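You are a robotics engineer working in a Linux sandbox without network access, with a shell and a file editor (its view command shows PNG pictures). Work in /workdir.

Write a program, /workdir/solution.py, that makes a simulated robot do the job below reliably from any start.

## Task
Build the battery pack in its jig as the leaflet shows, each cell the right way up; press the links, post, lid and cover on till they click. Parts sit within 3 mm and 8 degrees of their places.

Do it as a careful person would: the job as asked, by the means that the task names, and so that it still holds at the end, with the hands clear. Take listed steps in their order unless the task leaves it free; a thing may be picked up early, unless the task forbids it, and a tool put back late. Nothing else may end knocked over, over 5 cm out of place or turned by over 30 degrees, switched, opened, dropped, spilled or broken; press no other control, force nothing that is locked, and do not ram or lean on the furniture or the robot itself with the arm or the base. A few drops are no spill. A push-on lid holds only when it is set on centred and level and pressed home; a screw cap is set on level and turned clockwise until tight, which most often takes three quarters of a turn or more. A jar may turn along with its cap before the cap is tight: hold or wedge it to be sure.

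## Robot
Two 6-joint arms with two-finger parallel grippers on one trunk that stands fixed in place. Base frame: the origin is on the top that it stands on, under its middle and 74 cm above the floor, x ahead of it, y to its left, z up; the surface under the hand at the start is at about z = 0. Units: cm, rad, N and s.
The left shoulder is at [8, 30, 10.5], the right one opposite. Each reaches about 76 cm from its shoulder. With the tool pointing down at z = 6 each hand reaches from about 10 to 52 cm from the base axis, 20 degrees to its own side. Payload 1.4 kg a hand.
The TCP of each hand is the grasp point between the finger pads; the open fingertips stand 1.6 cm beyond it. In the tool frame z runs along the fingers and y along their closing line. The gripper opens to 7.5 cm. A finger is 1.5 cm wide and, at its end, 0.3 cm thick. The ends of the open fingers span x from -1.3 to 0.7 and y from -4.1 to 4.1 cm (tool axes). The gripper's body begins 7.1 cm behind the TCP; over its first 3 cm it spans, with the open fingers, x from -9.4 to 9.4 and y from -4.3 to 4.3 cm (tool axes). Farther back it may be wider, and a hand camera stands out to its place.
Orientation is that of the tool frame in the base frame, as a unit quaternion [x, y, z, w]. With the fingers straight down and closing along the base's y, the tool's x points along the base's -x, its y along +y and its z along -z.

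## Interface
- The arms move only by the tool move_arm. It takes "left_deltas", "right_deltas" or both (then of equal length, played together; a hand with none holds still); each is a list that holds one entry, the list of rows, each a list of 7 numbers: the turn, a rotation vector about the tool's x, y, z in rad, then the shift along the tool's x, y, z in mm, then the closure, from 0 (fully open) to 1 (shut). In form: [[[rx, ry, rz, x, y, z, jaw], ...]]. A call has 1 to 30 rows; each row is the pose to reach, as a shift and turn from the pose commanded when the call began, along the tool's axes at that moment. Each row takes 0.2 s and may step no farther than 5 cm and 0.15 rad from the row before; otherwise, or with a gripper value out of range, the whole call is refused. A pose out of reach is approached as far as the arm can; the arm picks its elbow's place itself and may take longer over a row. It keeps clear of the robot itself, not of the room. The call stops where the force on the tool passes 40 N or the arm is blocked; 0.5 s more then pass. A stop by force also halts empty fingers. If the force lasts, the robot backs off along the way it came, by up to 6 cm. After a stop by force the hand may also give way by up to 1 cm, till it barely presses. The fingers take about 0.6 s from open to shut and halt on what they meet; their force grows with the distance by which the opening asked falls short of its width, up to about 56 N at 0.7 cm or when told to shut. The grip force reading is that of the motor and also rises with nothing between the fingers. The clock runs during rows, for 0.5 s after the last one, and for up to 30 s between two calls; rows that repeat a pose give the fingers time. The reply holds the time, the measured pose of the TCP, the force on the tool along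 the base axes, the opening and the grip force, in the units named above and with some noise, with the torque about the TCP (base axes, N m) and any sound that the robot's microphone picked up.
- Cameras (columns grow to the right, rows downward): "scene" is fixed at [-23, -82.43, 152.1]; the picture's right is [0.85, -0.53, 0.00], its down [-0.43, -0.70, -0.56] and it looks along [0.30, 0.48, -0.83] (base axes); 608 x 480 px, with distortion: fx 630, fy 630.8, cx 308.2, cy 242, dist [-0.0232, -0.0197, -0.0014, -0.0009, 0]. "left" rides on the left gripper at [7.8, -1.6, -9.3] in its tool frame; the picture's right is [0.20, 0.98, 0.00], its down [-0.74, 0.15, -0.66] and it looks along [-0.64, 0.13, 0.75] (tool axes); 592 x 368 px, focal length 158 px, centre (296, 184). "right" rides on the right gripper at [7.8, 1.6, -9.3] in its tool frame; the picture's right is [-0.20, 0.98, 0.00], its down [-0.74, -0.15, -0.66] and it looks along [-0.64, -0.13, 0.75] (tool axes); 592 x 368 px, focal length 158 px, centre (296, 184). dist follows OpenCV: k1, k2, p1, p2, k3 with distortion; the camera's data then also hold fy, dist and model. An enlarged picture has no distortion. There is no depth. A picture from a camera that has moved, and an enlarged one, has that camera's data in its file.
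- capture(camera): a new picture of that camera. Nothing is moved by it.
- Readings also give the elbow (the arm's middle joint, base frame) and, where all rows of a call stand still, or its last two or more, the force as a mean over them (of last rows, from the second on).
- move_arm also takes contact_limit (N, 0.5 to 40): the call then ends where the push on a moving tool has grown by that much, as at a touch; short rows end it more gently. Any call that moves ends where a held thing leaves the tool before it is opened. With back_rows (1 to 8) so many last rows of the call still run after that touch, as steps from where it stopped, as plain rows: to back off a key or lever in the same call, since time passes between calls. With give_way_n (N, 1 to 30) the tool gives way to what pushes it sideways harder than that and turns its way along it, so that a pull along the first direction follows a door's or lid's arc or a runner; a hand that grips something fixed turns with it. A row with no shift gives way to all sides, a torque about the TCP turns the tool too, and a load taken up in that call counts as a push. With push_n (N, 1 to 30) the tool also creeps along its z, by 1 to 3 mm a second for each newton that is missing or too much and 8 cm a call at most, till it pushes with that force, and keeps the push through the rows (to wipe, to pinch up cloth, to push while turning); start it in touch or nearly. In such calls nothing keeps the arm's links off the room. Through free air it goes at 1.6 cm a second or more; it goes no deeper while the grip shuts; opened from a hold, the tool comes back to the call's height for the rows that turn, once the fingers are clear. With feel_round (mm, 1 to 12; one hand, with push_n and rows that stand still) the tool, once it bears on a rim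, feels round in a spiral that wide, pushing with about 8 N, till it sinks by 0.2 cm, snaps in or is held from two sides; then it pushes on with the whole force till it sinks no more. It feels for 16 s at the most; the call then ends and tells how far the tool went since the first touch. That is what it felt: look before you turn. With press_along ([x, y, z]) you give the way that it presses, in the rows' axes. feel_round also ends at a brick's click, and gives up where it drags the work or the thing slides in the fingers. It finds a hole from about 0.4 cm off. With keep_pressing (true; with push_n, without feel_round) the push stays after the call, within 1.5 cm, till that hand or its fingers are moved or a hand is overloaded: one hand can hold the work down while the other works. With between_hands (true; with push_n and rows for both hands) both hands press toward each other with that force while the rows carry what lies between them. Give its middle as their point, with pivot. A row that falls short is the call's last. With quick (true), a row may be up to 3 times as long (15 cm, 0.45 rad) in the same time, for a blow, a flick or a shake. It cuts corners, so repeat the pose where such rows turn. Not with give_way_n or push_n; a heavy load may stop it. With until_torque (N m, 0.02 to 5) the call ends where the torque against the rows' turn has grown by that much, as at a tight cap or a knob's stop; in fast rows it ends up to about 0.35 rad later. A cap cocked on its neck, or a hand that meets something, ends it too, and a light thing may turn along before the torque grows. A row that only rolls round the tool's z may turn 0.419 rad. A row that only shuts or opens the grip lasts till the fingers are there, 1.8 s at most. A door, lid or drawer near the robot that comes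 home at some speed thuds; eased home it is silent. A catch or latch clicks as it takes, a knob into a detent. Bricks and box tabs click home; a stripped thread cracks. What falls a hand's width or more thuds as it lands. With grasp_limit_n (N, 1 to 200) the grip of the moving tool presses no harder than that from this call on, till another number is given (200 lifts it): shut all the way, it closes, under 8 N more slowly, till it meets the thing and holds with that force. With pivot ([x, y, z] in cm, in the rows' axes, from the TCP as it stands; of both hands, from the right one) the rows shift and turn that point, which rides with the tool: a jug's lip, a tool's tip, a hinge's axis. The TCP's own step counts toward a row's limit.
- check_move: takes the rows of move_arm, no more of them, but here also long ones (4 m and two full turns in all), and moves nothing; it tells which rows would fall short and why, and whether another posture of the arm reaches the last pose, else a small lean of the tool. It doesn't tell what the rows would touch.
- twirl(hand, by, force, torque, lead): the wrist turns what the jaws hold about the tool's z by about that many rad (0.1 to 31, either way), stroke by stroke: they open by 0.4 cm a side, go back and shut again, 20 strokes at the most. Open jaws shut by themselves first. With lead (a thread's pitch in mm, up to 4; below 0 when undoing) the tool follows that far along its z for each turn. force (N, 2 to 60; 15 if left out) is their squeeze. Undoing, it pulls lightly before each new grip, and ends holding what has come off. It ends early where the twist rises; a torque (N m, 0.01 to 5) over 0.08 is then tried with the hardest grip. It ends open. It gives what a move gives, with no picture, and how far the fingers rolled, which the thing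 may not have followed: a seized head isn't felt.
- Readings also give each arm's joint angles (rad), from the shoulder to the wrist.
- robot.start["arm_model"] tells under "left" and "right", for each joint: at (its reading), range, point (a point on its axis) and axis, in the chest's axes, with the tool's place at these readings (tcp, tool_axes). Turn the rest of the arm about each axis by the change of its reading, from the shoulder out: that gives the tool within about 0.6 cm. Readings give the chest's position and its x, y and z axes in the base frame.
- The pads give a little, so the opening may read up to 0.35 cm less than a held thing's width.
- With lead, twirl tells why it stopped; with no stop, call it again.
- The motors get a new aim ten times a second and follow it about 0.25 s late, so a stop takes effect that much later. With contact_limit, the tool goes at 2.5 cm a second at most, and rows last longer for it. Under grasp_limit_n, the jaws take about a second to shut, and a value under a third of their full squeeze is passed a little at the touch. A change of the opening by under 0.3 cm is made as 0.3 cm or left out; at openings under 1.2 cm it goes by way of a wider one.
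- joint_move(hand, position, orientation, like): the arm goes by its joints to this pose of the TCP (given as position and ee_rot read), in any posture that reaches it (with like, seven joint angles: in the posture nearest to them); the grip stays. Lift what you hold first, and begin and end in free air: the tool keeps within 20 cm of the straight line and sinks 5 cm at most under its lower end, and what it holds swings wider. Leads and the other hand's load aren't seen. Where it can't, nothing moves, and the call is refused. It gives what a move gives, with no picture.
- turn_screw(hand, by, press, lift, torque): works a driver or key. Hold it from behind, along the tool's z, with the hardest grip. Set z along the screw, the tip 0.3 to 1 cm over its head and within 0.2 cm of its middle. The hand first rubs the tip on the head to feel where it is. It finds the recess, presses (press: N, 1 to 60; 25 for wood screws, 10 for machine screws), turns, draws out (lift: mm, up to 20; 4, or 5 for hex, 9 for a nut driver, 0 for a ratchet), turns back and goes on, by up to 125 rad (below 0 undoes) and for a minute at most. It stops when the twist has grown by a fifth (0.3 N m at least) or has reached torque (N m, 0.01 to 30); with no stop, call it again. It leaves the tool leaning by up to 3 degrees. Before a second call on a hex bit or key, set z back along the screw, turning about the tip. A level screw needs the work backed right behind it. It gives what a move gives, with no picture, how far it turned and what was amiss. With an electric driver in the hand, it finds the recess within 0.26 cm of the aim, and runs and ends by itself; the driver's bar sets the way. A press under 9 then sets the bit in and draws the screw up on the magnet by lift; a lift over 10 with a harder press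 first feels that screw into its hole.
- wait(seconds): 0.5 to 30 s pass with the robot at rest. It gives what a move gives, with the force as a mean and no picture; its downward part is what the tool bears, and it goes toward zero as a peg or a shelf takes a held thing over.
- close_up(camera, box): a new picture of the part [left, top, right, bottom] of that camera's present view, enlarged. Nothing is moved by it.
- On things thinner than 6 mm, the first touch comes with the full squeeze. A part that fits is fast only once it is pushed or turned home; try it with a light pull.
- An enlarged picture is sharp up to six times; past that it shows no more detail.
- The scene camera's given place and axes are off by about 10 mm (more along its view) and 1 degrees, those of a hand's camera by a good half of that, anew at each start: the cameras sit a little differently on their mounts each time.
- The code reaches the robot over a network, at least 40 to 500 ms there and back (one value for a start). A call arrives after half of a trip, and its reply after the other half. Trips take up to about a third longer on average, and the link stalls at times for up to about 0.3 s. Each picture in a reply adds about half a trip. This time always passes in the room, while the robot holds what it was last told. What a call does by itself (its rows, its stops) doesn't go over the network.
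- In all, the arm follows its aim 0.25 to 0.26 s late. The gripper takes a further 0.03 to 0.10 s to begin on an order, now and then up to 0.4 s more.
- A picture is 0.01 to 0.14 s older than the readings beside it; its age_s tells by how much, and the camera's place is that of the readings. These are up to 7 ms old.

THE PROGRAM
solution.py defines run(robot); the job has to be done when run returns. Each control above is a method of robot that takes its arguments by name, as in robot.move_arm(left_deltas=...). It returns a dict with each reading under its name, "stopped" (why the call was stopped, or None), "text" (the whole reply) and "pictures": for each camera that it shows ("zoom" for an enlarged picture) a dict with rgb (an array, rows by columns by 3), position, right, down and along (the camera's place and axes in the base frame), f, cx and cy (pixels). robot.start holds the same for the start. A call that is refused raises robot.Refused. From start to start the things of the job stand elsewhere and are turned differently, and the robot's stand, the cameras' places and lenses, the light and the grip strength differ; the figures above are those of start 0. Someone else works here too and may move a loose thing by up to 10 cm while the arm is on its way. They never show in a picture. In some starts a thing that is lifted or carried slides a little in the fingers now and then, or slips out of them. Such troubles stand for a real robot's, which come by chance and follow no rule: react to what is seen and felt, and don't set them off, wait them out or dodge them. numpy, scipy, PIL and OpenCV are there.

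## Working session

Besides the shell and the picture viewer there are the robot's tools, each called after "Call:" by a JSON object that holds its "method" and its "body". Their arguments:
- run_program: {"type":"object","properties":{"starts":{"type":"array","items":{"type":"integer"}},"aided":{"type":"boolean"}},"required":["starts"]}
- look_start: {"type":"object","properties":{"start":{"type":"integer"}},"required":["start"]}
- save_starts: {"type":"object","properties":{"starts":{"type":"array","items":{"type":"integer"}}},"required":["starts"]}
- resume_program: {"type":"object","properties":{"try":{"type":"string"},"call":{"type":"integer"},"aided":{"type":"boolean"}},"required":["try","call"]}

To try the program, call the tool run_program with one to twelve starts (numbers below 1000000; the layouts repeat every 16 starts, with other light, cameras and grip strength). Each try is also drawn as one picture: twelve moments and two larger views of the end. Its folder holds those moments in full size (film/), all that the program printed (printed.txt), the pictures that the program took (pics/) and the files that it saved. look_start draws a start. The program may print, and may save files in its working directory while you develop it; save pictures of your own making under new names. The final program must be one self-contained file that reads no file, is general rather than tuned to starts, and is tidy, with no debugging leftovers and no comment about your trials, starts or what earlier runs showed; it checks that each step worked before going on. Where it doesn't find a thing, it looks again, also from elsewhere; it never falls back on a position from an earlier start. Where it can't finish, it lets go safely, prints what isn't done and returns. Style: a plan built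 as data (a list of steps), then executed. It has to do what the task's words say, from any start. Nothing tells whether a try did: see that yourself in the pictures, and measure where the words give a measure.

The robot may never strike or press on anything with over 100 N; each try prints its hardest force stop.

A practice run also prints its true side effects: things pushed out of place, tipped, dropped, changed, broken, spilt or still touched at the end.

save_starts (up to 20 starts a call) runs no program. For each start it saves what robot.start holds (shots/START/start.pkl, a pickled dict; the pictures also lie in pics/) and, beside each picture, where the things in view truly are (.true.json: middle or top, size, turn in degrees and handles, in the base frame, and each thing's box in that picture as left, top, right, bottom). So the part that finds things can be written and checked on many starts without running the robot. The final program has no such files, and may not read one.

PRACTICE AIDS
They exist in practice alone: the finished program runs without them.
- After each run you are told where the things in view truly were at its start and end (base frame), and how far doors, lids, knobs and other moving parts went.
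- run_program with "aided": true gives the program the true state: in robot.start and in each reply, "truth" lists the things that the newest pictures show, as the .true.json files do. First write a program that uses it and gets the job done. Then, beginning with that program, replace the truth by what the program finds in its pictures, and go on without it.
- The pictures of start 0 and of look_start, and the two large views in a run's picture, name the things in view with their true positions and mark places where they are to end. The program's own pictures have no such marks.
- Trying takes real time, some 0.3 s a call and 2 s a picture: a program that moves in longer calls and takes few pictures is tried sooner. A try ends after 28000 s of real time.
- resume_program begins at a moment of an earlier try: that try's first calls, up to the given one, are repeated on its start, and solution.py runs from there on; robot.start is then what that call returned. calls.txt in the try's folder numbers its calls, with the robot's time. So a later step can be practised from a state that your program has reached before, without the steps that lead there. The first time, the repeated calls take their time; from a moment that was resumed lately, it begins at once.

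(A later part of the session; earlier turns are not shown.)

```bash
cd /workdir && cat src/a_geometry.py src/b_shapes.py src/c_parts.py
```

```text
"""Builds the battery pack in its jig.

The hand cameras find the parts by colour and measure them by fitting edge
models. One Kalman filter holds the poses of the parts together with the errors
of both arms. A planner picks arm and grasp for each step of PLAN, with a stop on
the table where a part has to be turned or handed on. Units: cm, rad, N.
"""
import contextlib
import copy
import itertools
import math
from dataclasses import dataclass

import cv2
import numpy as np
from scipy.spatial.transform import Rotation

cv2.setNumThreads(1)
PI = math.pi
X, Y, Z = range(3)
EYE = np.eye(4)


class Trouble(Exception):
    """A move did not go as it should."""


class Hopeless(Exception):
    """The job cannot be finished."""


# ---------------------------------------------------------------- geometry

def spin(axis, angle):
    """Turns about X, Y or Z as 4x4 poses, for one angle or an array of them."""
    angle = np.asarray(angle, float)
    pose = np.tile(EYE, angle.shape + (1, 1))
    i, j = (axis + 1) % 3, (axis + 2) % 3
    pose[..., i, i] = pose[..., j, j] = np.cos(angle)
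    pose[..., j, i] = np.sin(angle)
    pose[..., i, j] = -pose[..., j, i]
    return pose


def shift(x=0.0, y=0.0, z=0.0):
    offset = np.stack(np.broadcast_arrays(x, y, z), -1)
    pose = np.tile(EYE, offset.shape[:-1] + (1, 1))
    pose[..., :3, 3] = offset
    return pose


def inverse(pose):
    return np.linalg.inv(pose)


def nudge(step):
    """The pose for a rotation vector and a shift, given as six numbers."""
    step = np.array(step, float)
    pose = shift(*np.moveaxis(step[..., 3:], -1, 0))
    turns = Rotation.from_rotvec(step[..., :3].reshape(-1, 3)).as_matrix()
    pose[..., :3, :3] = turns.reshape(pose[..., :3, :3].shape)
    return pose


def offset(first, second):
    """The six numbers that nudge one pose into another, in the axes of the first."""
    step = inverse(first) @ second
    turns = Rotation.from_matrix(step[..., :3, :3].reshape(-1, 3, 3)).as_rotvec()
    return np.concatenate([turns.reshape(step[..., :3, 3].shape), step[..., :3, 3]], -1)


def carry(pose, points):
    return points @ np.swapaxes(pose[..., :3, :3], -1, -2) + pose[..., None, :3, 3]


def length(vectors):
    return np.linalg.norm(vectors, axis=-1)


def unit(vectors):
    return vectors / np.maximum(length(vectors), 1e-12)[..., None]


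def squared(pose):
    """The same pose with exactly orthogonal axes."""
    return nudge(offset(EYE, pose))


def grid(*axes):
    return np.stack(np.meshgrid(*axes, indexing="ij"), -1).reshape(-1, len(axes))


# ---------------------------------------------------------------- kinematics

SIDES = {"left": 1, "right": -1}
DOWN = spin(Y, PI)
UPPER_ARM, FOREARM, WRIST, CRANK = 26.4, 25.22, 7.4, 0.2402
TCP = shift(4.4, 0, 16.63)
LOWEST = np.array([-1.75, -1.2, 0.45, -1.536, -1.536, -2.059])
HIGHEST = np.array([1.75, 2.0, 2.9, 1.536, 1.536, 2.059])
FULL_GAP = 7.5


def shoulder(side):
    return shift(6, 30 * SIDES[side], 10.5)


def camera_mount(side):
    sign = SIDES[side]
    return shift(7.78, -1.61 * sign, -9.28) @ spin(Z, PI / 2 - 0.2043 * sign) @ spin(X, -0.7163)


def links(side, joints):
    """Poses of the elbow, the wrist's two joints and the tool."""
    q = np.moveaxis(joints, -1, 0)
    elbow = shoulder(side) @ spin(Z, q[0]) @ shift(2) @ spin(Y, q[1] - PI / 2) @ shift(UPPER_ARM)
    pitch = elbow @ spin(Y, q[2] - CRANK) @ shift(FOREARM)
    wrist = pitch @ spin(Y, q[3] + CRANK) @ shift(WRIST)
    tool = wrist @ spin(Y, -PI / 2) @ spin(X, q[4]) @ spin(Z, q[5]) @ DOWN @ TCP
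    return elbow, pitch, wrist, tool


def forward(side, joints):
    return links(side, joints)[-1]


def backward(side, tool):
    """Joint angles for tool poses; out of reach, the elbow comes out below its range."""
    wrist = inverse(shoulder(side)) @ tool @ inverse(TCP)
    heading = np.arctan2(wrist[..., 1, 3], wrist[..., 0, 3])
    wrist = spin(Z, -heading) @ wrist
    along = wrist[..., :3, 2]
    slope = np.arctan2(along[..., 0], -along[..., 2]) - PI / 2
    out = wrist[..., 0, 3] - 2 - WRIST * np.cos(slope)
    up = wrist[..., 2, 3] - WRIST * np.sin(slope)
    span = np.clip(np.hypot(out, up), 3, UPPER_ARM + FOREARM - 1e-6)
    aim = np.arctan2(up, out)
    upper = aim + np.arccos((span ** 2 + UPPER_ARM ** 2 - FOREARM ** 2) / (2 * span * UPPER_ARM))
    lower = aim - np.arccos((span ** 2 + FOREARM ** 2 - UPPER_ARM ** 2) / (2 * span * FOREARM))
    swing = np.arcsin(np.clip(along[..., 1], -1, 1))
    rest = spin(X, -swing) @ spin(Y, slope + PI / 2) @ wrist @ DOWN
    roll = np.arctan2(rest[..., 1, 0], rest[..., 0, 0])
    return np.stack([heading, PI / 2 - upper, CRANK + upper - lower, lower - slope - CRANK, swing, roll], -1)


def joint_room(joints):
    """How far the nearest joint is from the end of its range."""
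    return np.minimum(joints - LOWEST, HIGHEST - joints).min(-1)


def over_table(side, heading, radius, height, roll=0.0, tilt=0.0):
    """A tool pose given round the arm's own axis; headings count toward the robot's middle."""
    foot = shift(*shoulder(side)[:2, 3]) @ spin(Z, -SIDES[side] * heading)
    return foot @ shift(radius, 0, height) @ spin(Y, -tilt) @ spin(Z, -SIDES[side] * roll) @ DOWN


# ---------------------------------------------------------------- shapes

def slab(size_x, size_y, radius, levels, x=0.0, y=0.0):
    """Outlines of a rounded box, one for each level (height, inset)."""
    arc = (np.arange(4)[:, None] + np.linspace(0, 1, 5)).ravel() * PI / 2
    corners = np.repeat([[1, 1], [-1, 1], [-1, -1], [1, -1]], 5, 0) * [size_x / 2 - radius, size_y / 2 - radius]
    return np.array([np.c_[corners + [x, y] + (radius - inset) * np.c_[np.cos(arc), np.sin(arc)], np.full(20, z)]
                     for z, inset in levels])


def rod(radius, levels, x=0.0, y=0.0, sides=32):
    arc = (np.arange(sides) + 0.5) * 2 * PI / sides
    ring = np.c_[np.cos(arc), np.sin(arc)] * 1.003
    return np.array([np.c_[[x, y] + (radius - inset) * ring, np.full(sides, z)] for z, inset in levels])


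def block(*levels):
    """Rectangular outlines, one for each level (x0, x1, y0, y1, height)."""
    return np.array([[[x1, y1, z], [x0, y1, z], [x0, y0, z], [x1, y0, z]] for x0, x1, y0, y1, z in levels], float)


def box(x0, x1, y0, y1, *heights):
    return block(*[(x0, x1, y0, y1, z) for z in heights])


def plain(*heights):
    return [(z, 0.0) for z in heights]


def facing(outline):
    centred = outline - outline.mean(0)
    return unit(np.cross(centred, np.roll(centred, -1, 0)).sum(0))


@dataclass
class Solid:
    """A convex body through a stack of outlines; without foot or top, that outline draws no edge."""
    paint: str
    outlines: np.ndarray
    creases: bool = False
    foot: bool = True
    top: bool = True

    def __post_init__(self):
        here, ahead = self.outlines, np.roll(self.outlines, -1, 1)
        self.walls = unit(np.cross(ahead[:-1] - here[:-1] + ahead[1:] - here[1:], here[1:] - here[:-1]))
        self.up = facing(here[0])
        self.normals = np.r_[self.walls.reshape(-1, 3), [-self.up, self.up]]
        self.depths = (self.normals * np.r_[here[:-1].reshape(-1, 3), here[[0, -1], 0]]).sum(1)
        self.corners = here.reshape(-1, 3)

    def edges(self):
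        """Rows of start, end, the normals on both sides, and whether it shows as a crease."""
        here, ahead = self.outlines, np.roll(self.outlines, -1, 1)
        cap = np.tile(self.up, (1, here.shape[1], 1))
        faces = np.concatenate([-cap, self.walls, cap])
        level = np.dstack([here, ahead, faces[:-1], faces[1:]])[1 - self.foot:len(here) - 1 + self.top]
        rising = np.dstack([here[:-1], here[1:], np.roll(self.walls, 1, 1), self.walls])
        rows = np.concatenate([level, rising]).reshape(-1, 12)
        return np.c_[rows, ((rows[:, 6:9] * rows[:, 9:]).sum(1) < 0.87) & self.creases]

    def triangles(self):
        here, ahead = self.outlines, np.roll(self.outlines, -1, 1)
        hubs = np.broadcast_to(here.mean(1, keepdims=True), here.shape)
        sets = [(here[:-1], ahead[:-1], ahead[1:]), (here[:-1], ahead[1:], here[1:]),
                (hubs[0], ahead[0], here[0]), (hubs[-1], here[-1], ahead[-1])]
        return np.concatenate([np.stack(corners, -2).reshape(-1, 3, 3) for corners in sets])

    def contains(self, points, margin=0.0):
        return (points @ self.normals.T < self.depths + margin).all(-1)

    def hides(self, points, eye, margin):
        room = self.depths + margin - points @ self.normals.T
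        rate = (eye - points) @ self.normals.T
        with np.errstate(all="ignore"):
            reach = room / rate
        enter, leave = np.where(rate < 0, reach, -1).max(1), np.where(rate > 0, reach, 1).min(1)
        return (enter < leave) & (leave * length(eye - points) > 0.03)


@dataclass
class Mark:
    """A flat convex patch: a label, or the mouth of a hole."""
    paint: str
    outline: np.ndarray

    def __post_init__(self):
        self.outline = self.outline.reshape(-1, 3)
        self.up = facing(self.outline)

    def edges(self):
        ups = np.tile(self.up, (len(self.outline), 2))
        return np.c_[self.outline, np.roll(self.outline, -1, 0), ups, np.ones(len(ups))]

    def covers(self, points):
        inward = np.cross(self.up, np.roll(self.outline, -1, 0) - self.outline)
        inside = (points @ inward.T > (inward * self.outline).sum(1)).all(1)
        return inside & (np.abs((points - self.outline[0]) @ self.up) < 0.1)


def scatter(triangles, count):
    """Evenly spread points on triangles, with their normals, triangle numbers and area each."""
    across = np.cross(triangles[:, 1] - triangles[:, 0], triangles[:, 2] - triangles[:, 0])
    total = np.cumsum(length(across) / 2)
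    index = np.searchsorted(total, (np.arange(count) + 0.5) / count * total[-1])
    u, v = np.sqrt(np.arange(count) * 0.7548777 % 1), np.arange(count) * 0.5698403 % 1
    points = np.einsum("kn,nkj->nj", [1 - u, u * (1 - v), u * v], triangles[index])
    return points, unit(across)[index], index, total[-1] / count


class Shape:
    """What a thing looks like: its edges, and spots of paint all over its surface."""

    def __init__(self, *pieces):
        self.solids = [piece for piece in pieces if isinstance(piece, Solid)]
        self.edges = np.concatenate([piece.edges() for piece in pieces])
        self.corners = np.concatenate([solid.corners for solid in self.solids])
        self.middle = (self.corners.min(0) + self.corners.max(0)) / 2
        self.radius = length(self.corners - self.middle).max()
        triangles = [solid.triangles() for solid in self.solids]
        spots, normals, index, self.spot_area = scatter(np.concatenate(triangles), int(300 + 130 * self.radius))
        paints = np.repeat([solid.paint for solid in self.solids], [len(t) for t in triangles]).astype(object)[index]
        for piece in pieces:
            if isinstance(piece, Mark):
                paints[piece.covers(spots)] = piece.paint
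        shown = ~np.any([solid.contains(spots + 0.02 * normals) for solid in self.solids], 0) & (paints != "any")
        self.spots, self.normals, self.paints = spots[shown], normals[shown], paints[shown]

    def hides(self, points, eye, margin=-0.015):
        """Which points this shape hides from the eye, all in its own axes."""
        near = length(np.cross(unit(points - eye), self.middle - eye)) < self.radius + 1
        hidden = np.zeros(len(points), bool)
        if near.any():
            hidden[near] = np.any([solid.hides(points[near], eye, margin) for solid in self.solids], 0)
        return hidden


# ---------------------------------------------------------------- the parts

HOLES = [((column - 2) * 2.7, row * 1.3) for column in range(5) for row in (1, -1)]
LINK_FINS = [(-1.35, 1.3), (-1.35, -1.3), (4.05, 1.3), (4.05, -1.3)]
POST_FIN, SENSOR_HOLE = (-5.4, 0.0), (1.35, 0.0)
POCKETS = [(4.2 * column, y) for column in range(-2, 3) for y in (-2.7, 2.7)]


def base_shape():
    fin = block((-0.125, 0.125, -0.5, 0.5, 3.0), (-0.125, 0.125, -0.5, 0.5, 5.2), (-0.075, 0.075, -0.45, 0.45, 5.4))
    fins = [shift(*at) for at in LINK_FINS] + [shift(*POST_FIN) @ spin(Z, PI / 2)]
    labels = [spin(Z, turn) @ shift(2.484 * k, -2.8) @ spin(X, PI / 2) for k in range(-2, 3) for turn in (0, PI)]
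    return Shape(Solid("teal", slab(13.9, 5.6, 0.92, plain(0.16, 2.47)), creases=True),
                 Solid("teal", slab(13.5, 5.2, 0.7, plain(2.47, 3.0)), creases=True, foot=False),
                 Solid("yellow", box(-7.7, -6.85, -0.7, 0.7, 0.2, 2.0), creases=True),
                 *[Solid("teal", carry(pose, fin), foot=False) for pose in fins],
                 *[Mark("teal", rod(1.162, plain(2.96), *at)) for at in HOLES],
                 Mark("teal", rod(0.442, plain(2.96), *SENSOR_HOLE)),
                 *[Mark("any", carry(pose, box(-1, 1, 1.28, 2.07, 0))) for pose in labels])


def jig_shape():
    def rail(paint, turn, start, end, inner):
        levels = [(start, end, inner + cut, inner + 0.81, z) for cut, z in ((0, 0.4), (0, 1.2), (0.2, 1.4))]
        return Solid(paint, carry(spin(Z, turn), block(*levels)), creases=True)
    return Shape(Solid("steel", slab(19.55, 8.77, 0.48, plain(0.23, 0.36))), Solid("any", box(-1, 1, -1, 1, 0, 0.23)),
                 rail("steel", 0, -6, 6, 2.855), rail("steel", PI, -6, 6, 2.855), rail("steel", -PI / 2, -2.8, 2.8, 7),
                 rail("yellow", PI / 2, 0.8, 2.8, 7), rail("yellow", PI / 2, -2.8, -0.8, 7),
                 *[Solid("any", rod(0.48, plain(0.5, 0.8), x, y, sides=6)) for x in (-8.9, 8.9) for y in (-3.41, 3.41)])


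def rack_shape():
    return Shape(Solid("wood", slab(20.8, 9.2, 0.42, plain(0, 1.25)), creases=True),
                 *[Solid("any", box(x - 0.8, x + 0.8, -0.88, 0.88, 0, 0.15)) for x in (-11.2, 11.2)],
                 *[Mark("any", rod(1.195, plain(1.25), *at)) for at in POCKETS])


def stand_shape():
    return Shape(Solid("wood", slab(3.22, 3.22, 0.42, plain(0, 1.45)), creases=True),
                 Solid("metal", box(-3.2, 3.2, -0.88, 0.88, 0, 0.12)), Mark("any", rod(0.477, plain(1.45))),
                 *[Solid("any", rod(0.47, plain(0.22, 0.55), x, sides=6)) for x in (-2.5, 2.5)])


def sensor_shape():
    return Shape(Solid("metal", rod(0.4, [(0, 0.08), (0.08, 0), (2.9, 0)]), creases=True),
                 Solid("white", rod(0.4, [(2.9, 0), (4.12, 0), (4.2, 0.08)]), foot=False))


def cell_shape():
    return Shape(Solid("green", rod(1.12, [(0, 0.05), (0.05, 0), (3.38, 0)]), top=False),
                 Solid("red", rod(1.122, plain(3.38, 4.1)), creases=True),
                 Solid("green", rod(1.12, [(4.1, 0), (4.23, 0), (4.28, 0.08)]), foot=False),
                 Mark("red", rod(0.977, plain(4.29))), Mark("metal", rod(0.49, plain(4.29))),
                 Mark("metal", rod(0.94, plain(0))[:, ::-1]))


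def link_shape():
    return Shape(Solid("orange", slab(4.4, 1.6, 0.5, [(0, 0), (0.9, 0), (0.94, 0.04)])),
                 Mark("any", box(-0.156, 0.156, -0.537, 0.537, 0.94)),
                 *[Mark("metal", box(x - 0.796, x + 0.796, -0.398, 0.398, 0.98)) for x in (-1.2, 1.2)])


def post_shape():
    contacts = [spin(Z, turn) @ shift(y=-1.3) @ spin(X, PI / 2) for turn in (0, PI)]
    return Shape(Solid("black", slab(2.02, 2.59, 0.34, [(1.0, 0), (4.39, 0), (4.6, 0.21)]), foot=False),
                 Solid("black", slab(1.78, 3.42, 0.13, plain(0, 0.97), y=0.48)),
                 Solid("red", slab(1.78, 0.97, 0.15, plain(0, 0.95), y=-1.7)),
                 Mark("red", box(-0.745, 0.745, -1.02, -0.075, 4.6)),
                 *[Mark("any", carry(pose, box(-0.45, 0.45, 2.69, 4.21, 0))) for pose in contacts])


def lid_shape():
    return Shape(Solid("teal", slab(14.1, 5.75, 0.93, [(0, 0), (3.45, 0), (3.6, 0.15)])),
                 Mark("hole", box(-6.46, -4.38, -1.32, 1.32, 3.6)))


def cover_shape():
    return Shape(Solid("yellow", slab(2.53, 3.13, 0.53, [(0, 0), (2.08, 0), (2.2, 0.12)])))


def finger_solids(gap, root=-4.0):
    """Both fingers at this opening, in the tool's axes, from the tips back to the given z."""
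    tip, waist = np.array([-0.58, 0.65, 0, 0.285, 1.6]), np.array([-2.85, 0.7, 0.06, 0.73, -1.14])
    back = waist + np.array([0.9, -0.035, -0.067, -0.38, 1]) * (root - waist[4])
    solids = []
    for outlines, top in ((block(back, waist), False), (block(waist, tip), True)):
        outlines = outlines + [0, gap / 2, 0]
        solids += [Solid("black", side, foot=False, top=top) for side in (outlines, outlines[:, ::-1] * [1, -1, 1])]
    return solids


GRIPPER_BODY = Solid("black", box(-9.4, 0.9, -4.3, 4.3, -12.0, -6.9))


@dataclass
class Grasp:
    """Where the tool stands in a part's own axes, how wide the part is there, and how poor a hold it is."""
    pose: np.ndarray
    width: float
    cost: float


def grasps(width, turns, pads, leans, upside_down=False):
    """Grasps across the part's y, turned about its z, with the pads at (x, z, cost), leaning by some degrees."""
    flip = spin(Y, PI) if upside_down else EYE
    return [Grasp(spin(Z, turn) @ shift(x, 0, z) @ flip @ spin(Y, math.radians(lean)) @ DOWN @ shift(z=-1.0), width, cost)
            for turn in turns for x, z, cost in pads for lean in leans]


def fan(degrees, step):
    return np.arange(-degrees, degrees + 1, step)


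@dataclass(eq=False)
class Kind:
    """A sort of thing: the paints that give it away, the ways it rests on a table, the turns about its z that
    leave it the same, and the grasps that hold it. The first few rests (parks) will do for setting it down."""
    name: str
    shape: Shape
    clues: tuple = ()
    count: int = 1
    rests: tuple = (EYE,)
    twins: int = 1
    grasps: tuple = ()
    parks: int = 1

    def __post_init__(self):
        self.paint, self.round = self.shape.solids[0].paint, self.twins > 2
        self.twins = spin(Z, np.arange(self.twins) * 2 * PI / self.twins)
        rests = np.array(self.rests)
        corners = carry(rests, self.shape.corners)
        middles = carry(rests, self.shape.middle[None])[:, 0]
        self.rests = shift(-middles[:, X], -middles[:, Y], -corners[..., Z].min(1)) @ rests
        self.lies = np.concatenate([self.turned(rest) for rest in self.rests])
        fingers = {width: Shape(*finger_solids(width + 0.4)).spots for width in {grasp.width for grasp in self.grasps}}
        self.grasps = [grasp for grasp in self.grasps if not any(
            solid.contains(carry(grasp.pose, fingers[grasp.width]), 0.15).any() for solid in self.shape.solids)]

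    def turned(self, rest):
        """A rest at each heading that looks different, in steps of 30 degrees."""
        count = 12 // len(self.twins) if abs(rest[Z, Z]) > 0.5 else 12
        return spin(Z, np.arange(count) * PI / 6) @ rest


BOTH, ACROSS = (0, PI), (PI / 2, -PI / 2)
FLIPPED, ON_SIDES = spin(Y, PI), (spin(Y, PI / 2), spin(Y, -PI / 2))
JIG = Kind("jig", jig_shape(), ("steel",))
RACK = Kind("rack", rack_shape(), ("wood",), twins=2)
STAND = Kind("sensor stand", stand_shape(), ("wood",), twins=2)
BASE = Kind("base", base_shape(), ("teal",), grasps=grasps(
    5.6, BOTH, [(x, z, abs(x) / 4 + z - 2) for x in fan(4, 2) for z in (2.0, 2.3)], fan(30, 10)))
LID = Kind("lid", lid_shape(), ("teal",), grasps=grasps(
    5.75, BOTH, [(x, 2.2, abs(x) / 3) for x in fan(4, 2)], fan(30, 10)))
COVER = Kind("cover", cover_shape(), ("yellow",), twins=2, grasps=(
    grasps(3.13, [0], [(0, 1.3, 0)], fan(40, 10)) + grasps(2.53, [PI / 2], [(0, 1.3, 0)], fan(40, 10))))
LINK = Kind("link", link_shape(), ("orange", "wood"), count=4, twins=2, grasps=(
    grasps(1.6, [0], [(0, 1.0, 0), (0, 1.12, 0.8)], fan(45, 5))
    + grasps(4.4, [PI / 2], [(0, 1.0, 1.0), (0, 1.12, 1.8)], fan(40, 10))))
STEEP = np.array([40, 45, 50, 55, 60, 70, 80, 90, 100, 110, 120, 130])
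POST = Kind("post", post_shape(), ("black",), rests=(EYE, *ON_SIDES), parks=3, grasps=(
    grasps(2.6, BOTH, [(0, 3.3, 0)], fan(30, 10)) + grasps(2.0, ACROSS, [(0, 3.3, 0)], fan(30, 10))
    + [grasp for side in (1, -1) for grasp in grasps(2.6, BOTH, [(0.25 * side, 3.4, 0.2)], side * STEEP)
       + grasps(4.4, BOTH, [(0.25 * side, 0.5, 1.0)], side * STEEP[4:])]))
CELL = Kind("cell", cell_shape(), ("green", "red"), count=10, rests=(EYE, FLIPPED, ON_SIDES[0]), twins=12, parks=2, grasps=(
    grasps(2.2, [0], [(0, 3.7, 0)], fan(60, 6)) + grasps(2.2, [0], [(0, 0.6, 0)], fan(60, 6), upside_down=True)
    + grasps(2.2, [0], [(0.38, 3.7, 0.8)], range(0, 49, 6)) + grasps(2.2, [0], [(-0.38, 0.6, 0.8)], range(0, 49, 6), True)
    + grasps(2.2, [0], [(0, 2.15, 0), (0, 0.9, 0.5), (0, 3.4, 0.5)], (-105, -90, -75, 75, 90, 105))))
SENSOR = Kind("sensor", sensor_shape(), ("white",), rests=(EYE, ON_SIDES[0]), twins=12, grasps=(
    grasps(0.8, [0], [(0, 3.5, 0)], fan(30, 6))
    + [grasp for side in (1, -1) for grasp in grasps(0.8, [0], [(0.45 * side, 3.5, 1.0)], side * STEEP[:5])]))
KINDS = (JIG, RACK, BASE, LID, STAND, COVER, LINK, POST, CELL, SENSOR)
```

```bash
cd /workdir && cat src/e_arm.py src/g_ground.py; cat tmp/f3.py
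```

```text
# ---------------------------------------------------------------- arms and things

# An arm's errors, as likely sizes: its foot's pose, joint offsets, play, the TCP, the camera's mount.
FOOT, OFFSETS, PLAY, TIP, MOUNT = slice(0, 6), slice(6, 12), slice(12, 18), slice(18, 21), slice(21, 27)
ARM_DOUBT = np.r_[[0.02] * 3, [0.7] * 3, [0.03] * 6, 0.0025, [0.0015] * 2, [0.003] * 3, 0.08, 0.02, 0.08,
                  [0.006] * 3, [0.55] * 3]
# How far each joint trails its command, and a stir in the plane that swells and dies away.
FRICTION = np.array([4, 13, 6.5, 3.5, 4, 5.5]) / 1000
STIR = np.sin(np.linspace(0.4, PI, 17)) * np.array([np.cos(1.15 * np.arange(17)), np.sin(1.15 * np.arange(17))])


class Arm:
    """One arm. Poses given to it are true poses; it turns them into the robot's own by its errors."""

    def __init__(self, robot, side):
        self.robot, self.side = robot, side
        self.errors, self.slots = np.zeros(len(ARM_DOUBT)), None
        self.closure, self.clicked, self.held, self.width = 0.0, False, None, 0.0
        self.balance = self.table = None
        self.note(robot.start)
        self.aim = self.joints_at_look = self.joints

    def note(self, reply):
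        pose = shift(*reply[self.side + "_position"])
        pose[:3, :3] = Rotation.from_quat(reply[self.side + "_ee_rot"]).as_matrix()
        self.joints = backward(self.side, pose)
        self.gap, self.push = reply[self.side + "_finger_gap"], reply[self.side + "_ft_force"][Z]

    def dropped(self):
        return self.held is not None and self.gap < 0.4

    def correct(self, step):
        self.errors += step

    def foot(self, errors):
        return shoulder(self.side) @ nudge(errors[..., FOOT]) @ inverse(shoulder(self.side))

    def axis(self):
        return (self.foot(self.errors) @ shoulder(self.side))[:2, 3]

    def place(self, joints=None, errors=None):
        """The true pose of the tool."""
        joints = self.joints if joints is None else joints
        errors = self.errors if errors is None else errors
        tool = forward(self.side, joints + errors[..., OFFSETS] + errors[..., PLAY])
        return self.foot(errors) @ tool @ shift(*errors[..., TIP].T)

    def distance(self, pose):
        """How far the tool is from a pose; height counts less."""
        return length((self.place() - pose)[:3, 3] * [1, 1, 0.45])

    def mount(self, errors=None):
        return camera_mount(self.side) @ nudge((self.errors if errors is None else errors)[..., MOUNT])

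    def eye(self, joints=None):
        return self.place(joints) @ self.mount()

    def joints_for(self, poses):
        own = inverse(self.foot(self.errors)) @ poses @ shift(*-self.errors[TIP])
        return backward(self.side, own) - self.errors[OFFSETS] - self.errors[PLAY]

    def play(self, rows, **options):
        """Commands rows of joint angles; tells whether it got to the end without a touch."""
        for first in range(0, len(rows), 30):
            some = rows[first:first + 30]
            steps = offset(forward(self.side, self.aim), forward(self.side, some)) * [1, 1, 1, 10, 10, 10]
            deltas = [step + [self.closure] for step in steps.tolist()]
            try:
                reply = self.robot.move_arm(**{self.side + "_deltas": [deltas]}, **options)
            except self.robot.Refused as refusal:
                raise Trouble(refusal) from None
            self.note(reply)
            self.clicked |= any(sound in reply["text"].partition("heard:")[2] for sound in ("click", "snap"))
            stopped, short = reply["stopped"] or "", " short" in reply["text"]
            self.aim = self.joints if stopped or short else some[-1]
            if "as much as was asked" in stopped:
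                return False
            if stopped or self.dropped():
                raise Trouble(stopped or f"the {self.held.kind.name} has left the fingers")
            if short and self.distance(self.place(some[-1])) > 1:
                raise Trouble("the arm fell short")
        return True

    def spaced(self, path, pace):
        """Rows along a path of joint angles (a function of 0 to 1), easing in and out."""
        for count in itertools.count(2):
            share = np.linspace(0, 1, count)
            rows = path((share - 0.1 * np.sin(2 * PI * share))[:, None])
            poses = forward(self.side, rows)
            steps = offset(poses[:-1], poses[1:])
            if length(steps[:, :3]).max() < 0.11 and length(steps[:, 3:]).max() < pace:
                return rows[1:]

    def line(self, joints, pose, pace):
        start = self.place(joints)
        step = offset(start, pose)
        return self.spaced(lambda share: self.joints_for(start @ nudge(share * step)), pace)

    def lead(self, rows, free=True, **options):
        """Moves through rows with each joint's command ahead of it by its friction. In free air, what
        is left over at the end tells how far the arm stands off its command."""
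        if np.abs(self.aim - self.joints).max() > 0.04:
            self.relax()
        ahead, commands = self.aim - self.joints, []
        for before, row in zip([self.joints, *rows], rows):
            ahead = np.clip(ahead + 5 * (row - before), -FRICTION, FRICTION)
            commands.append(row + ahead)
        arrived = self.play(np.array(commands), **options)
        if arrived and free:
            self.aim = self.aim + 0.6 * (self.joints - rows[-1])
        return arrived

    def follow(self, stations):
        """Goes by the joints from station to station."""
        self.lead(np.concatenate([self.spaced(lambda share: start + share * (end - start), 3.6)
                                  for start, end in zip([self.joints, *stations], stations)]))

    def slide(self, pose, pace=1.0, **options):
        """Goes in a straight line; tells whether it got there."""
        return self.lead(self.line(self.joints, pose, pace), **options)

    def feel_down(self, pose):
        """Goes down to a pose, unless it touches something twice at the same height."""
        touched = np.inf
        while not self.slide(pose, contact_limit=9) and self.place()[Z, 3] - pose[Z, 3] > 0.4:
            if touched - self.place()[Z, 3] < 0.25:
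                return False
            touched = self.place()[Z, 3]
        return True

    def reach(self, pose, within):
        """Goes to a pose, and again while it is farther off than that; tells whether it came near."""
        for _ in range(4):
            if self.distance(pose) > within:
                self.slide(pose)
        return self.distance(pose) < 3 * within

    def rise(self, height):
        self.slide(shift(z=height) @ self.place())

    def lean(self, pose, stir=0.0):
        """Aims at a pose beyond what the tool touches, and stirs round it that far."""
        rows = self.line(self.aim, pose, 0.4)
        self.play(np.r_[rows, self.joints_for(shift(*stir * STIR) @ pose)] if stir else rows)

    def relax(self):
        start, end = self.aim, self.joints
        self.play(self.spaced(lambda share: start + share * (end - start), 1.0))

    def open_to(self, gap):
        closure = float(np.clip(1 - gap / FULL_GAP, 0, 1))
        if closure != self.closure:
            self.closure = closure
            self.play(self.aim[None])


class Thing:
    """A thing on the bench. Its pose is in its holder's axes (a hand, or the thing that it is built
    onto), or the table's; it is None while the thing has to be looked for. A thing that has fallen onto
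    others lies askew."""

    def __init__(self, kind):
        self.kind, self.shape = kind, kind.shape
        self.pose = self.holder = self.slots = None
        self.askew = False

    @property
    def loose(self):
        return bool(self.kind.grasps) and self.holder is None

    def place(self):
        return self.pose if self.holder is None else self.holder.place() @ self.pose

    def middle(self):
        return carry(self.place(), self.shape.middle[None])[0]

    def correct(self, step):
        if self.pose is not None:
            self.pose = self.pose @ nudge(step)


def doubt(pose, turns, shifts):
    """The spread of a pose in its own axes, for likely turns and shifts along the axes that it is given in."""
    back = np.kron(np.eye(2), pose[:3, :3].T) * np.r_[turns, shifts]
    return back @ back.T


class Belief:
    """A Kalman filter over the errors of the arms and the poses of the things."""

    def __init__(self, arms, things):
        self.members, size = [*arms, *things], 0
        for member in self.members:
            count = len(ARM_DOUBT) if member in arms else 6
            member.slots, size = np.arange(size, size + count), size + count
        self.spread = np.zeros((size, size))
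        for arm in arms:
            self.restart(arm, np.diag(ARM_DOUBT ** 2))

    def restart(self, member, spread):
        self.spread[member.slots] = self.spread[:, member.slots] = 0
        self.loosen(member, spread)

    def loosen(self, member, spread):
        self.spread[np.ix_(member.slots, member.slots)] += spread

    def forget_play(self, arm):
        """The farther an arm has gone since its last look, the less is known about its play."""
        way = length(arm.joints - arm.joints_at_look)
        kept = 0.85 * math.exp(-way / 0.4) if way > 1e-4 else 1.0
        slots, arm.joints_at_look = arm.slots[PLAY], arm.joints
        arm.errors[PLAY] *= kept
        self.spread[slots] *= kept
        self.spread[:, slots] *= kept
        self.spread[slots, slots] += (1 - kept ** 2) * ARM_DOUBT[PLAY] ** 2

    def expect(self, arm, thing):
        """The thing's pose for the arm's camera, how that hangs on the state, and its spread."""
        tiny, world = 1e-5, thing.place()
        seen = inverse(arm.eye()) @ world
        errors = arm.errors + tiny * np.eye(len(ARM_DOUBT))
        tools = arm.place() if thing.holder is arm else arm.place(errors=errors)
        slopes = np.zeros((6, len(self.spread)))
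        slopes[:, arm.slots] = offset(seen, inverse(tools @ arm.mount(errors)) @ world).T / tiny
        member = thing
        while isinstance(member, Thing) and member.slots is not None:
            place = member.place()
            slopes[:, member.slots] = offset(world, place @ nudge(tiny * np.eye(6)) @ inverse(place) @ world).T / tiny
            member = member.holder
        radius, sight = thing.shape.radius, inverse(seen)[:3, 3] - thing.shape.middle
        spread = slopes @ self.spread @ slopes.T + np.diag([(0.001 + 0.01 / radius) ** 2] * 3 + [1e-4] * 3)
        spread[3:, 3:] += np.outer(sight, sight) * (0.0005 + 0.008 / radius) ** 2
        return seen, slopes, spread

    def learn(self, slopes, spread, step, information):
        prior = np.linalg.inv(spread)
        gain = self.spread @ slopes.T @ prior
        self.spread -= gain @ (spread - np.linalg.inv(prior + information)) @ gain.T
        self.spread = (self.spread + self.spread.T) / 2
        for member in self.members:
            member.correct(gain[member.slots] @ step)


# ---------------------------------------------------------------- free space

CORNER, EXTENT = np.array([-15, -100]), (95, 200)
SQUARES = grid(*map(np.arange, EXTENT)) + CORNER + 0.5
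TALL, LOW = 25, 6
TUCKED_RADIUS, TUCKED_HEIGHT = 22, 17
FINE, NEAR, WIDE = range(3)
# The boxes round the arms' feet, the mast's foot and the mast: front, middle to either side, half width, top.
FRAME = np.array([[8.1, 30, 9.8, 4.33], [3.5, 0, 3.2, 3.5], [1.6, 0, 1.0, 99]])


def distances(arms, spots):
    """How far spots on the table are from each arm's axis."""
    return length(spots[:, None] - np.array([arm.axis() for arm in arms]))


class Ground:
    """How high unknown things may stand on each square of the table: no higher than where a camera saw past."""

    def __init__(self, arms):
        self.heights = np.where(distances(arms, SQUARES).min(1) < TUCKED_RADIUS + 12, TUCKED_HEIGHT - 6, TALL)
        self.pictures = []

    def carve(self, things):
        for arm, joints, picture in self.pictures:
            eye = arm.eye(joints)
            table = cv2.medianBlur(np.uint8(picture.off_table < 3), 5) > 0
            known = picture.mask([(thing.shape.solids, inverse(eye) @ thing.place()) for thing in things], 4)
            bare, low = (cv2.erode(np.uint8(mask & ~picture.covered), disc(2)) > 0 for mask in (table, table | known))
            for level in range(0, TALL, 3):
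                points = carry(inverse(eye), np.c_[SQUARES, np.full(len(SQUARES), level)])
                pixels = picture.project(points)
                shown = picture.inside(pixels) & (points[:, Z] > 1) & (eye[Z, 3] - level > 0.3 * length(points))
                free = shown & (bare if level < LOW else low)[picture.index(pixels)]
                self.heights[free] = np.minimum(self.heights[free], level)
        self.pictures = []


class Relief:
    """The heights of all that stands on the table, by the millimetre, grown by a fine, a near and a wide margin.
    What is unknown is taken to end that much sooner than the cameras have shown."""

    def __init__(self, ground, arms, things, daring):
        ground.carve(things)
        bodies = [carry(thing.place(), solid.corners) for thing in things for solid in thing.shape.solids]
        layer = np.zeros(np.multiply(EXTENT, 10), np.uint8)
        for corners in sorted(bodies, key=lambda corners: corners[:, Z].max()):
            hull = cv2.convexHull(np.int32((corners[:, :2] - CORNER) * 10)[:, ::-1].copy())
            cv2.fillConvexPoly(layer, hull, round(10 * corners[:, Z].max()))
        ground.heights[cv2.dilate(layer[5::10, 5::10].copy(), disc(2)).ravel() > 0] = 0
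        self.bare = cv2.erode(np.uint8(ground.heights == 0).reshape(EXTENT), disc(3)).ravel() > 0
        unknown = ground.heights * (ground.heights > LOW) * (distances(arms, SQUARES).min(1) > 10)
        unknown = cv2.erode(np.uint8(unknown).reshape(EXTENT), disc(daring)).ravel()
        mast = length(SQUARES - np.mean([arm.axis() for arm in arms], 0) + [6, 0]) < 5.5
        unknown = np.uint8(np.where(mast, TALL, unknown)).reshape(EXTENT)
        layer, self.layers = np.maximum(layer, np.kron(unknown, np.full((10, 10), 10, np.uint8))), []
        for margin in (1, 4, 10):
            layer = cv2.dilate(layer, disc(margin))
            self.layers.append(layer)

    def room(self, points, margin):
        """How far the lowest of some points stays above what is under it."""
        layer = self.layers[margin]
        index = np.clip(((points[..., :2] - CORNER) * 10).astype(int), 0, np.subtract(layer.shape, 1))
        return (points[..., Z] - layer[index[..., 0], index[..., 1]] / 10).min(-1)


def finger_points():
    shares = np.linspace(0, 1, 4)[:, None, None]
    rings = np.concatenate([low + shares * (high - low) for low, high in (one.outlines for one in finger_solids(1, -6.3))])
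    return np.concatenate([rings.reshape(-1, 3)] + [
        rings[:, side] + share * (rings[:, side + 1] - rings[:, side]) for side in (0, 2) for share in (0.25, 0.5, 0.75)])


FINGER_POINTS = finger_points()
BODY_POINTS = np.r_[grid(np.linspace(-9.4, 0.9, 7), np.linspace(-4.3, 4.3, 5), [-6.3]),
                    grid([-9.4, -4.4, 0.9], [-4.3, 0, 4.3], [-9, -12, -16]),
                    grid([4, 7.3, 9.7], [-2.9, 0, 2.9], [-9.6, -12.5])]


def spread_fingers(gaps):
    return FINGER_POINTS + np.sign(FINGER_POINTS) * [0, 1, 0] * (np.reshape(gaps, (-1, 1, 1)) - 1) / 2


def hand_points(arm, joints, gaps):
    """Points on the fingers, and on the gripper's body, the camera and the wrist."""
    tools, gaps = arm.place(joints), np.reshape(gaps, (-1, 1, 1))
    body = BODY_POINTS + np.sign(BODY_POINTS) * [0, 1, 0] * np.maximum(gaps / 2 - 1.3, 0) * (BODY_POINTS[:, Z:] > -7)
    elbow, pitch, wrist = (pose[:, :3, 3] for pose in arm.foot(arm.errors) @ np.array(links(arm.side, joints)[:3]))
    forearm = np.stack([wrist, pitch, 0.7 * pitch + 0.3 * elbow], 1) - [0, 0, 3.5]
    forearm[..., Z] += TALL * (forearm[..., Z] > TUCKED_HEIGHT + 4)
    return carry(tools, spread_fingers(gaps)), np.concatenate([carry(tools, body), forearm], 1)


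def column_room(side, joints, points):
    """How far groups of points, in the robot's own axes, stay from an arm's foot, shoulder and upper arm."""
    hub = (shoulder(side) @ spin(Z, joints[..., 0]) @ shift(2))[..., None, :3, 3]
    upper = unit(links(side, joints)[0][..., None, :3, 3] - hub)
    along = np.clip(((points - hub) * upper).sum(-1, keepdims=True), 0, UPPER_ARM)
    foot = np.hypot(length(points[..., :2] - shoulder(side)[:2, 3]), np.maximum(points[..., Z] - 5, 0))
    return np.min([foot - 3.8, length(points - hub) - 4.5, length(points - hub - along * upper) - 2.4], (0, -1))


def frame_room(points):
    """How far groups of points, in the robot's own axes, stay from its frame."""
    x, y, z = np.moveaxis(points[..., None], -2, 0)
    beyond = np.stack([x - FRAME[:, 0], np.abs(np.abs(y) - FRAME[:, 1]) - FRAME[:, 2], z - FRAME[:, 3]])
    return (np.linalg.norm(np.maximum(beyond, 0), axis=0) + np.minimum(beyond.max(0), 0)).min((-1, -2))


def own_room(arm, joints, gaps):
    """How far the hand stays from where the robot would stop it short of itself."""
    tools = forward(arm.side, joints)
    fingers, body = carry(tools, spread_fingers(gaps)), carry(tools, np.r_[
        grid(np.linspace(-9.4, -0.2, 5), np.linspace(-4.8, 4.8, 5), [-7.1, -9, -12]),
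        carry(camera_mount(arm.side), grid([-1.6, 0, 1.6], [-2, 0, 2], [-0.2, 0.6]))])
    return np.min([column_room(arm.side, joints, np.concatenate([fingers, body], 1)) - 0.5,
                   frame_room(fingers) - 1.6, frame_room(body)], 0)
exec(open('/workdir/dev/common.py').read())
_rc=Planner.route_cost;_r=Planner.route
def route(self,arm,end):
    try: return _r(self,arm,end)
    except Trouble:
        print('FROM',brief(arm.place()),arm.joints,'TO',brief(arm.place(end)))
        def rc(self,arm,stations):
            joints = np.concatenate([np.linspace(start, end, int(np.abs(end - start).max() / 0.025) + 2) for start, end in zip(stations, stations[1:])])
            points = np.concatenate(hand_points(arm, joints, arm.gap), 1);near=self.relief.room(points,NEAR);aside=self.robot_room(arm,joints,arm.gap,points);k=near.argmin()
            bad=np.array([self.relief.room(p[None],NEAR) for p in points[k]])
            print('  near %.1f at %d/%d'%(near.min(),k,len(near)),points[k][bad.argmin()].round(1),'aside %.1f at %d'%(aside.min(),aside.argmin()),[arm.place(s)[:3,3].round(0).tolist() for s in stations]);return np.inf
        Planner.route_cost=rc
        try: _r(self,arm,end)
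        finally: Planner.route_cost=_rc
Planner.route=route
exec(open('dev/plan1.py').read().split('\n',1)[1].replace('for st in PLAN:','for st in PLAN:\n        if st.kind is CELL or st.kind is LINK:\n            t=[t for t in w.all(st.kind) if t.loose][0];t.holder=w.one(BASE);t.pose=st.seat;continue'))
```

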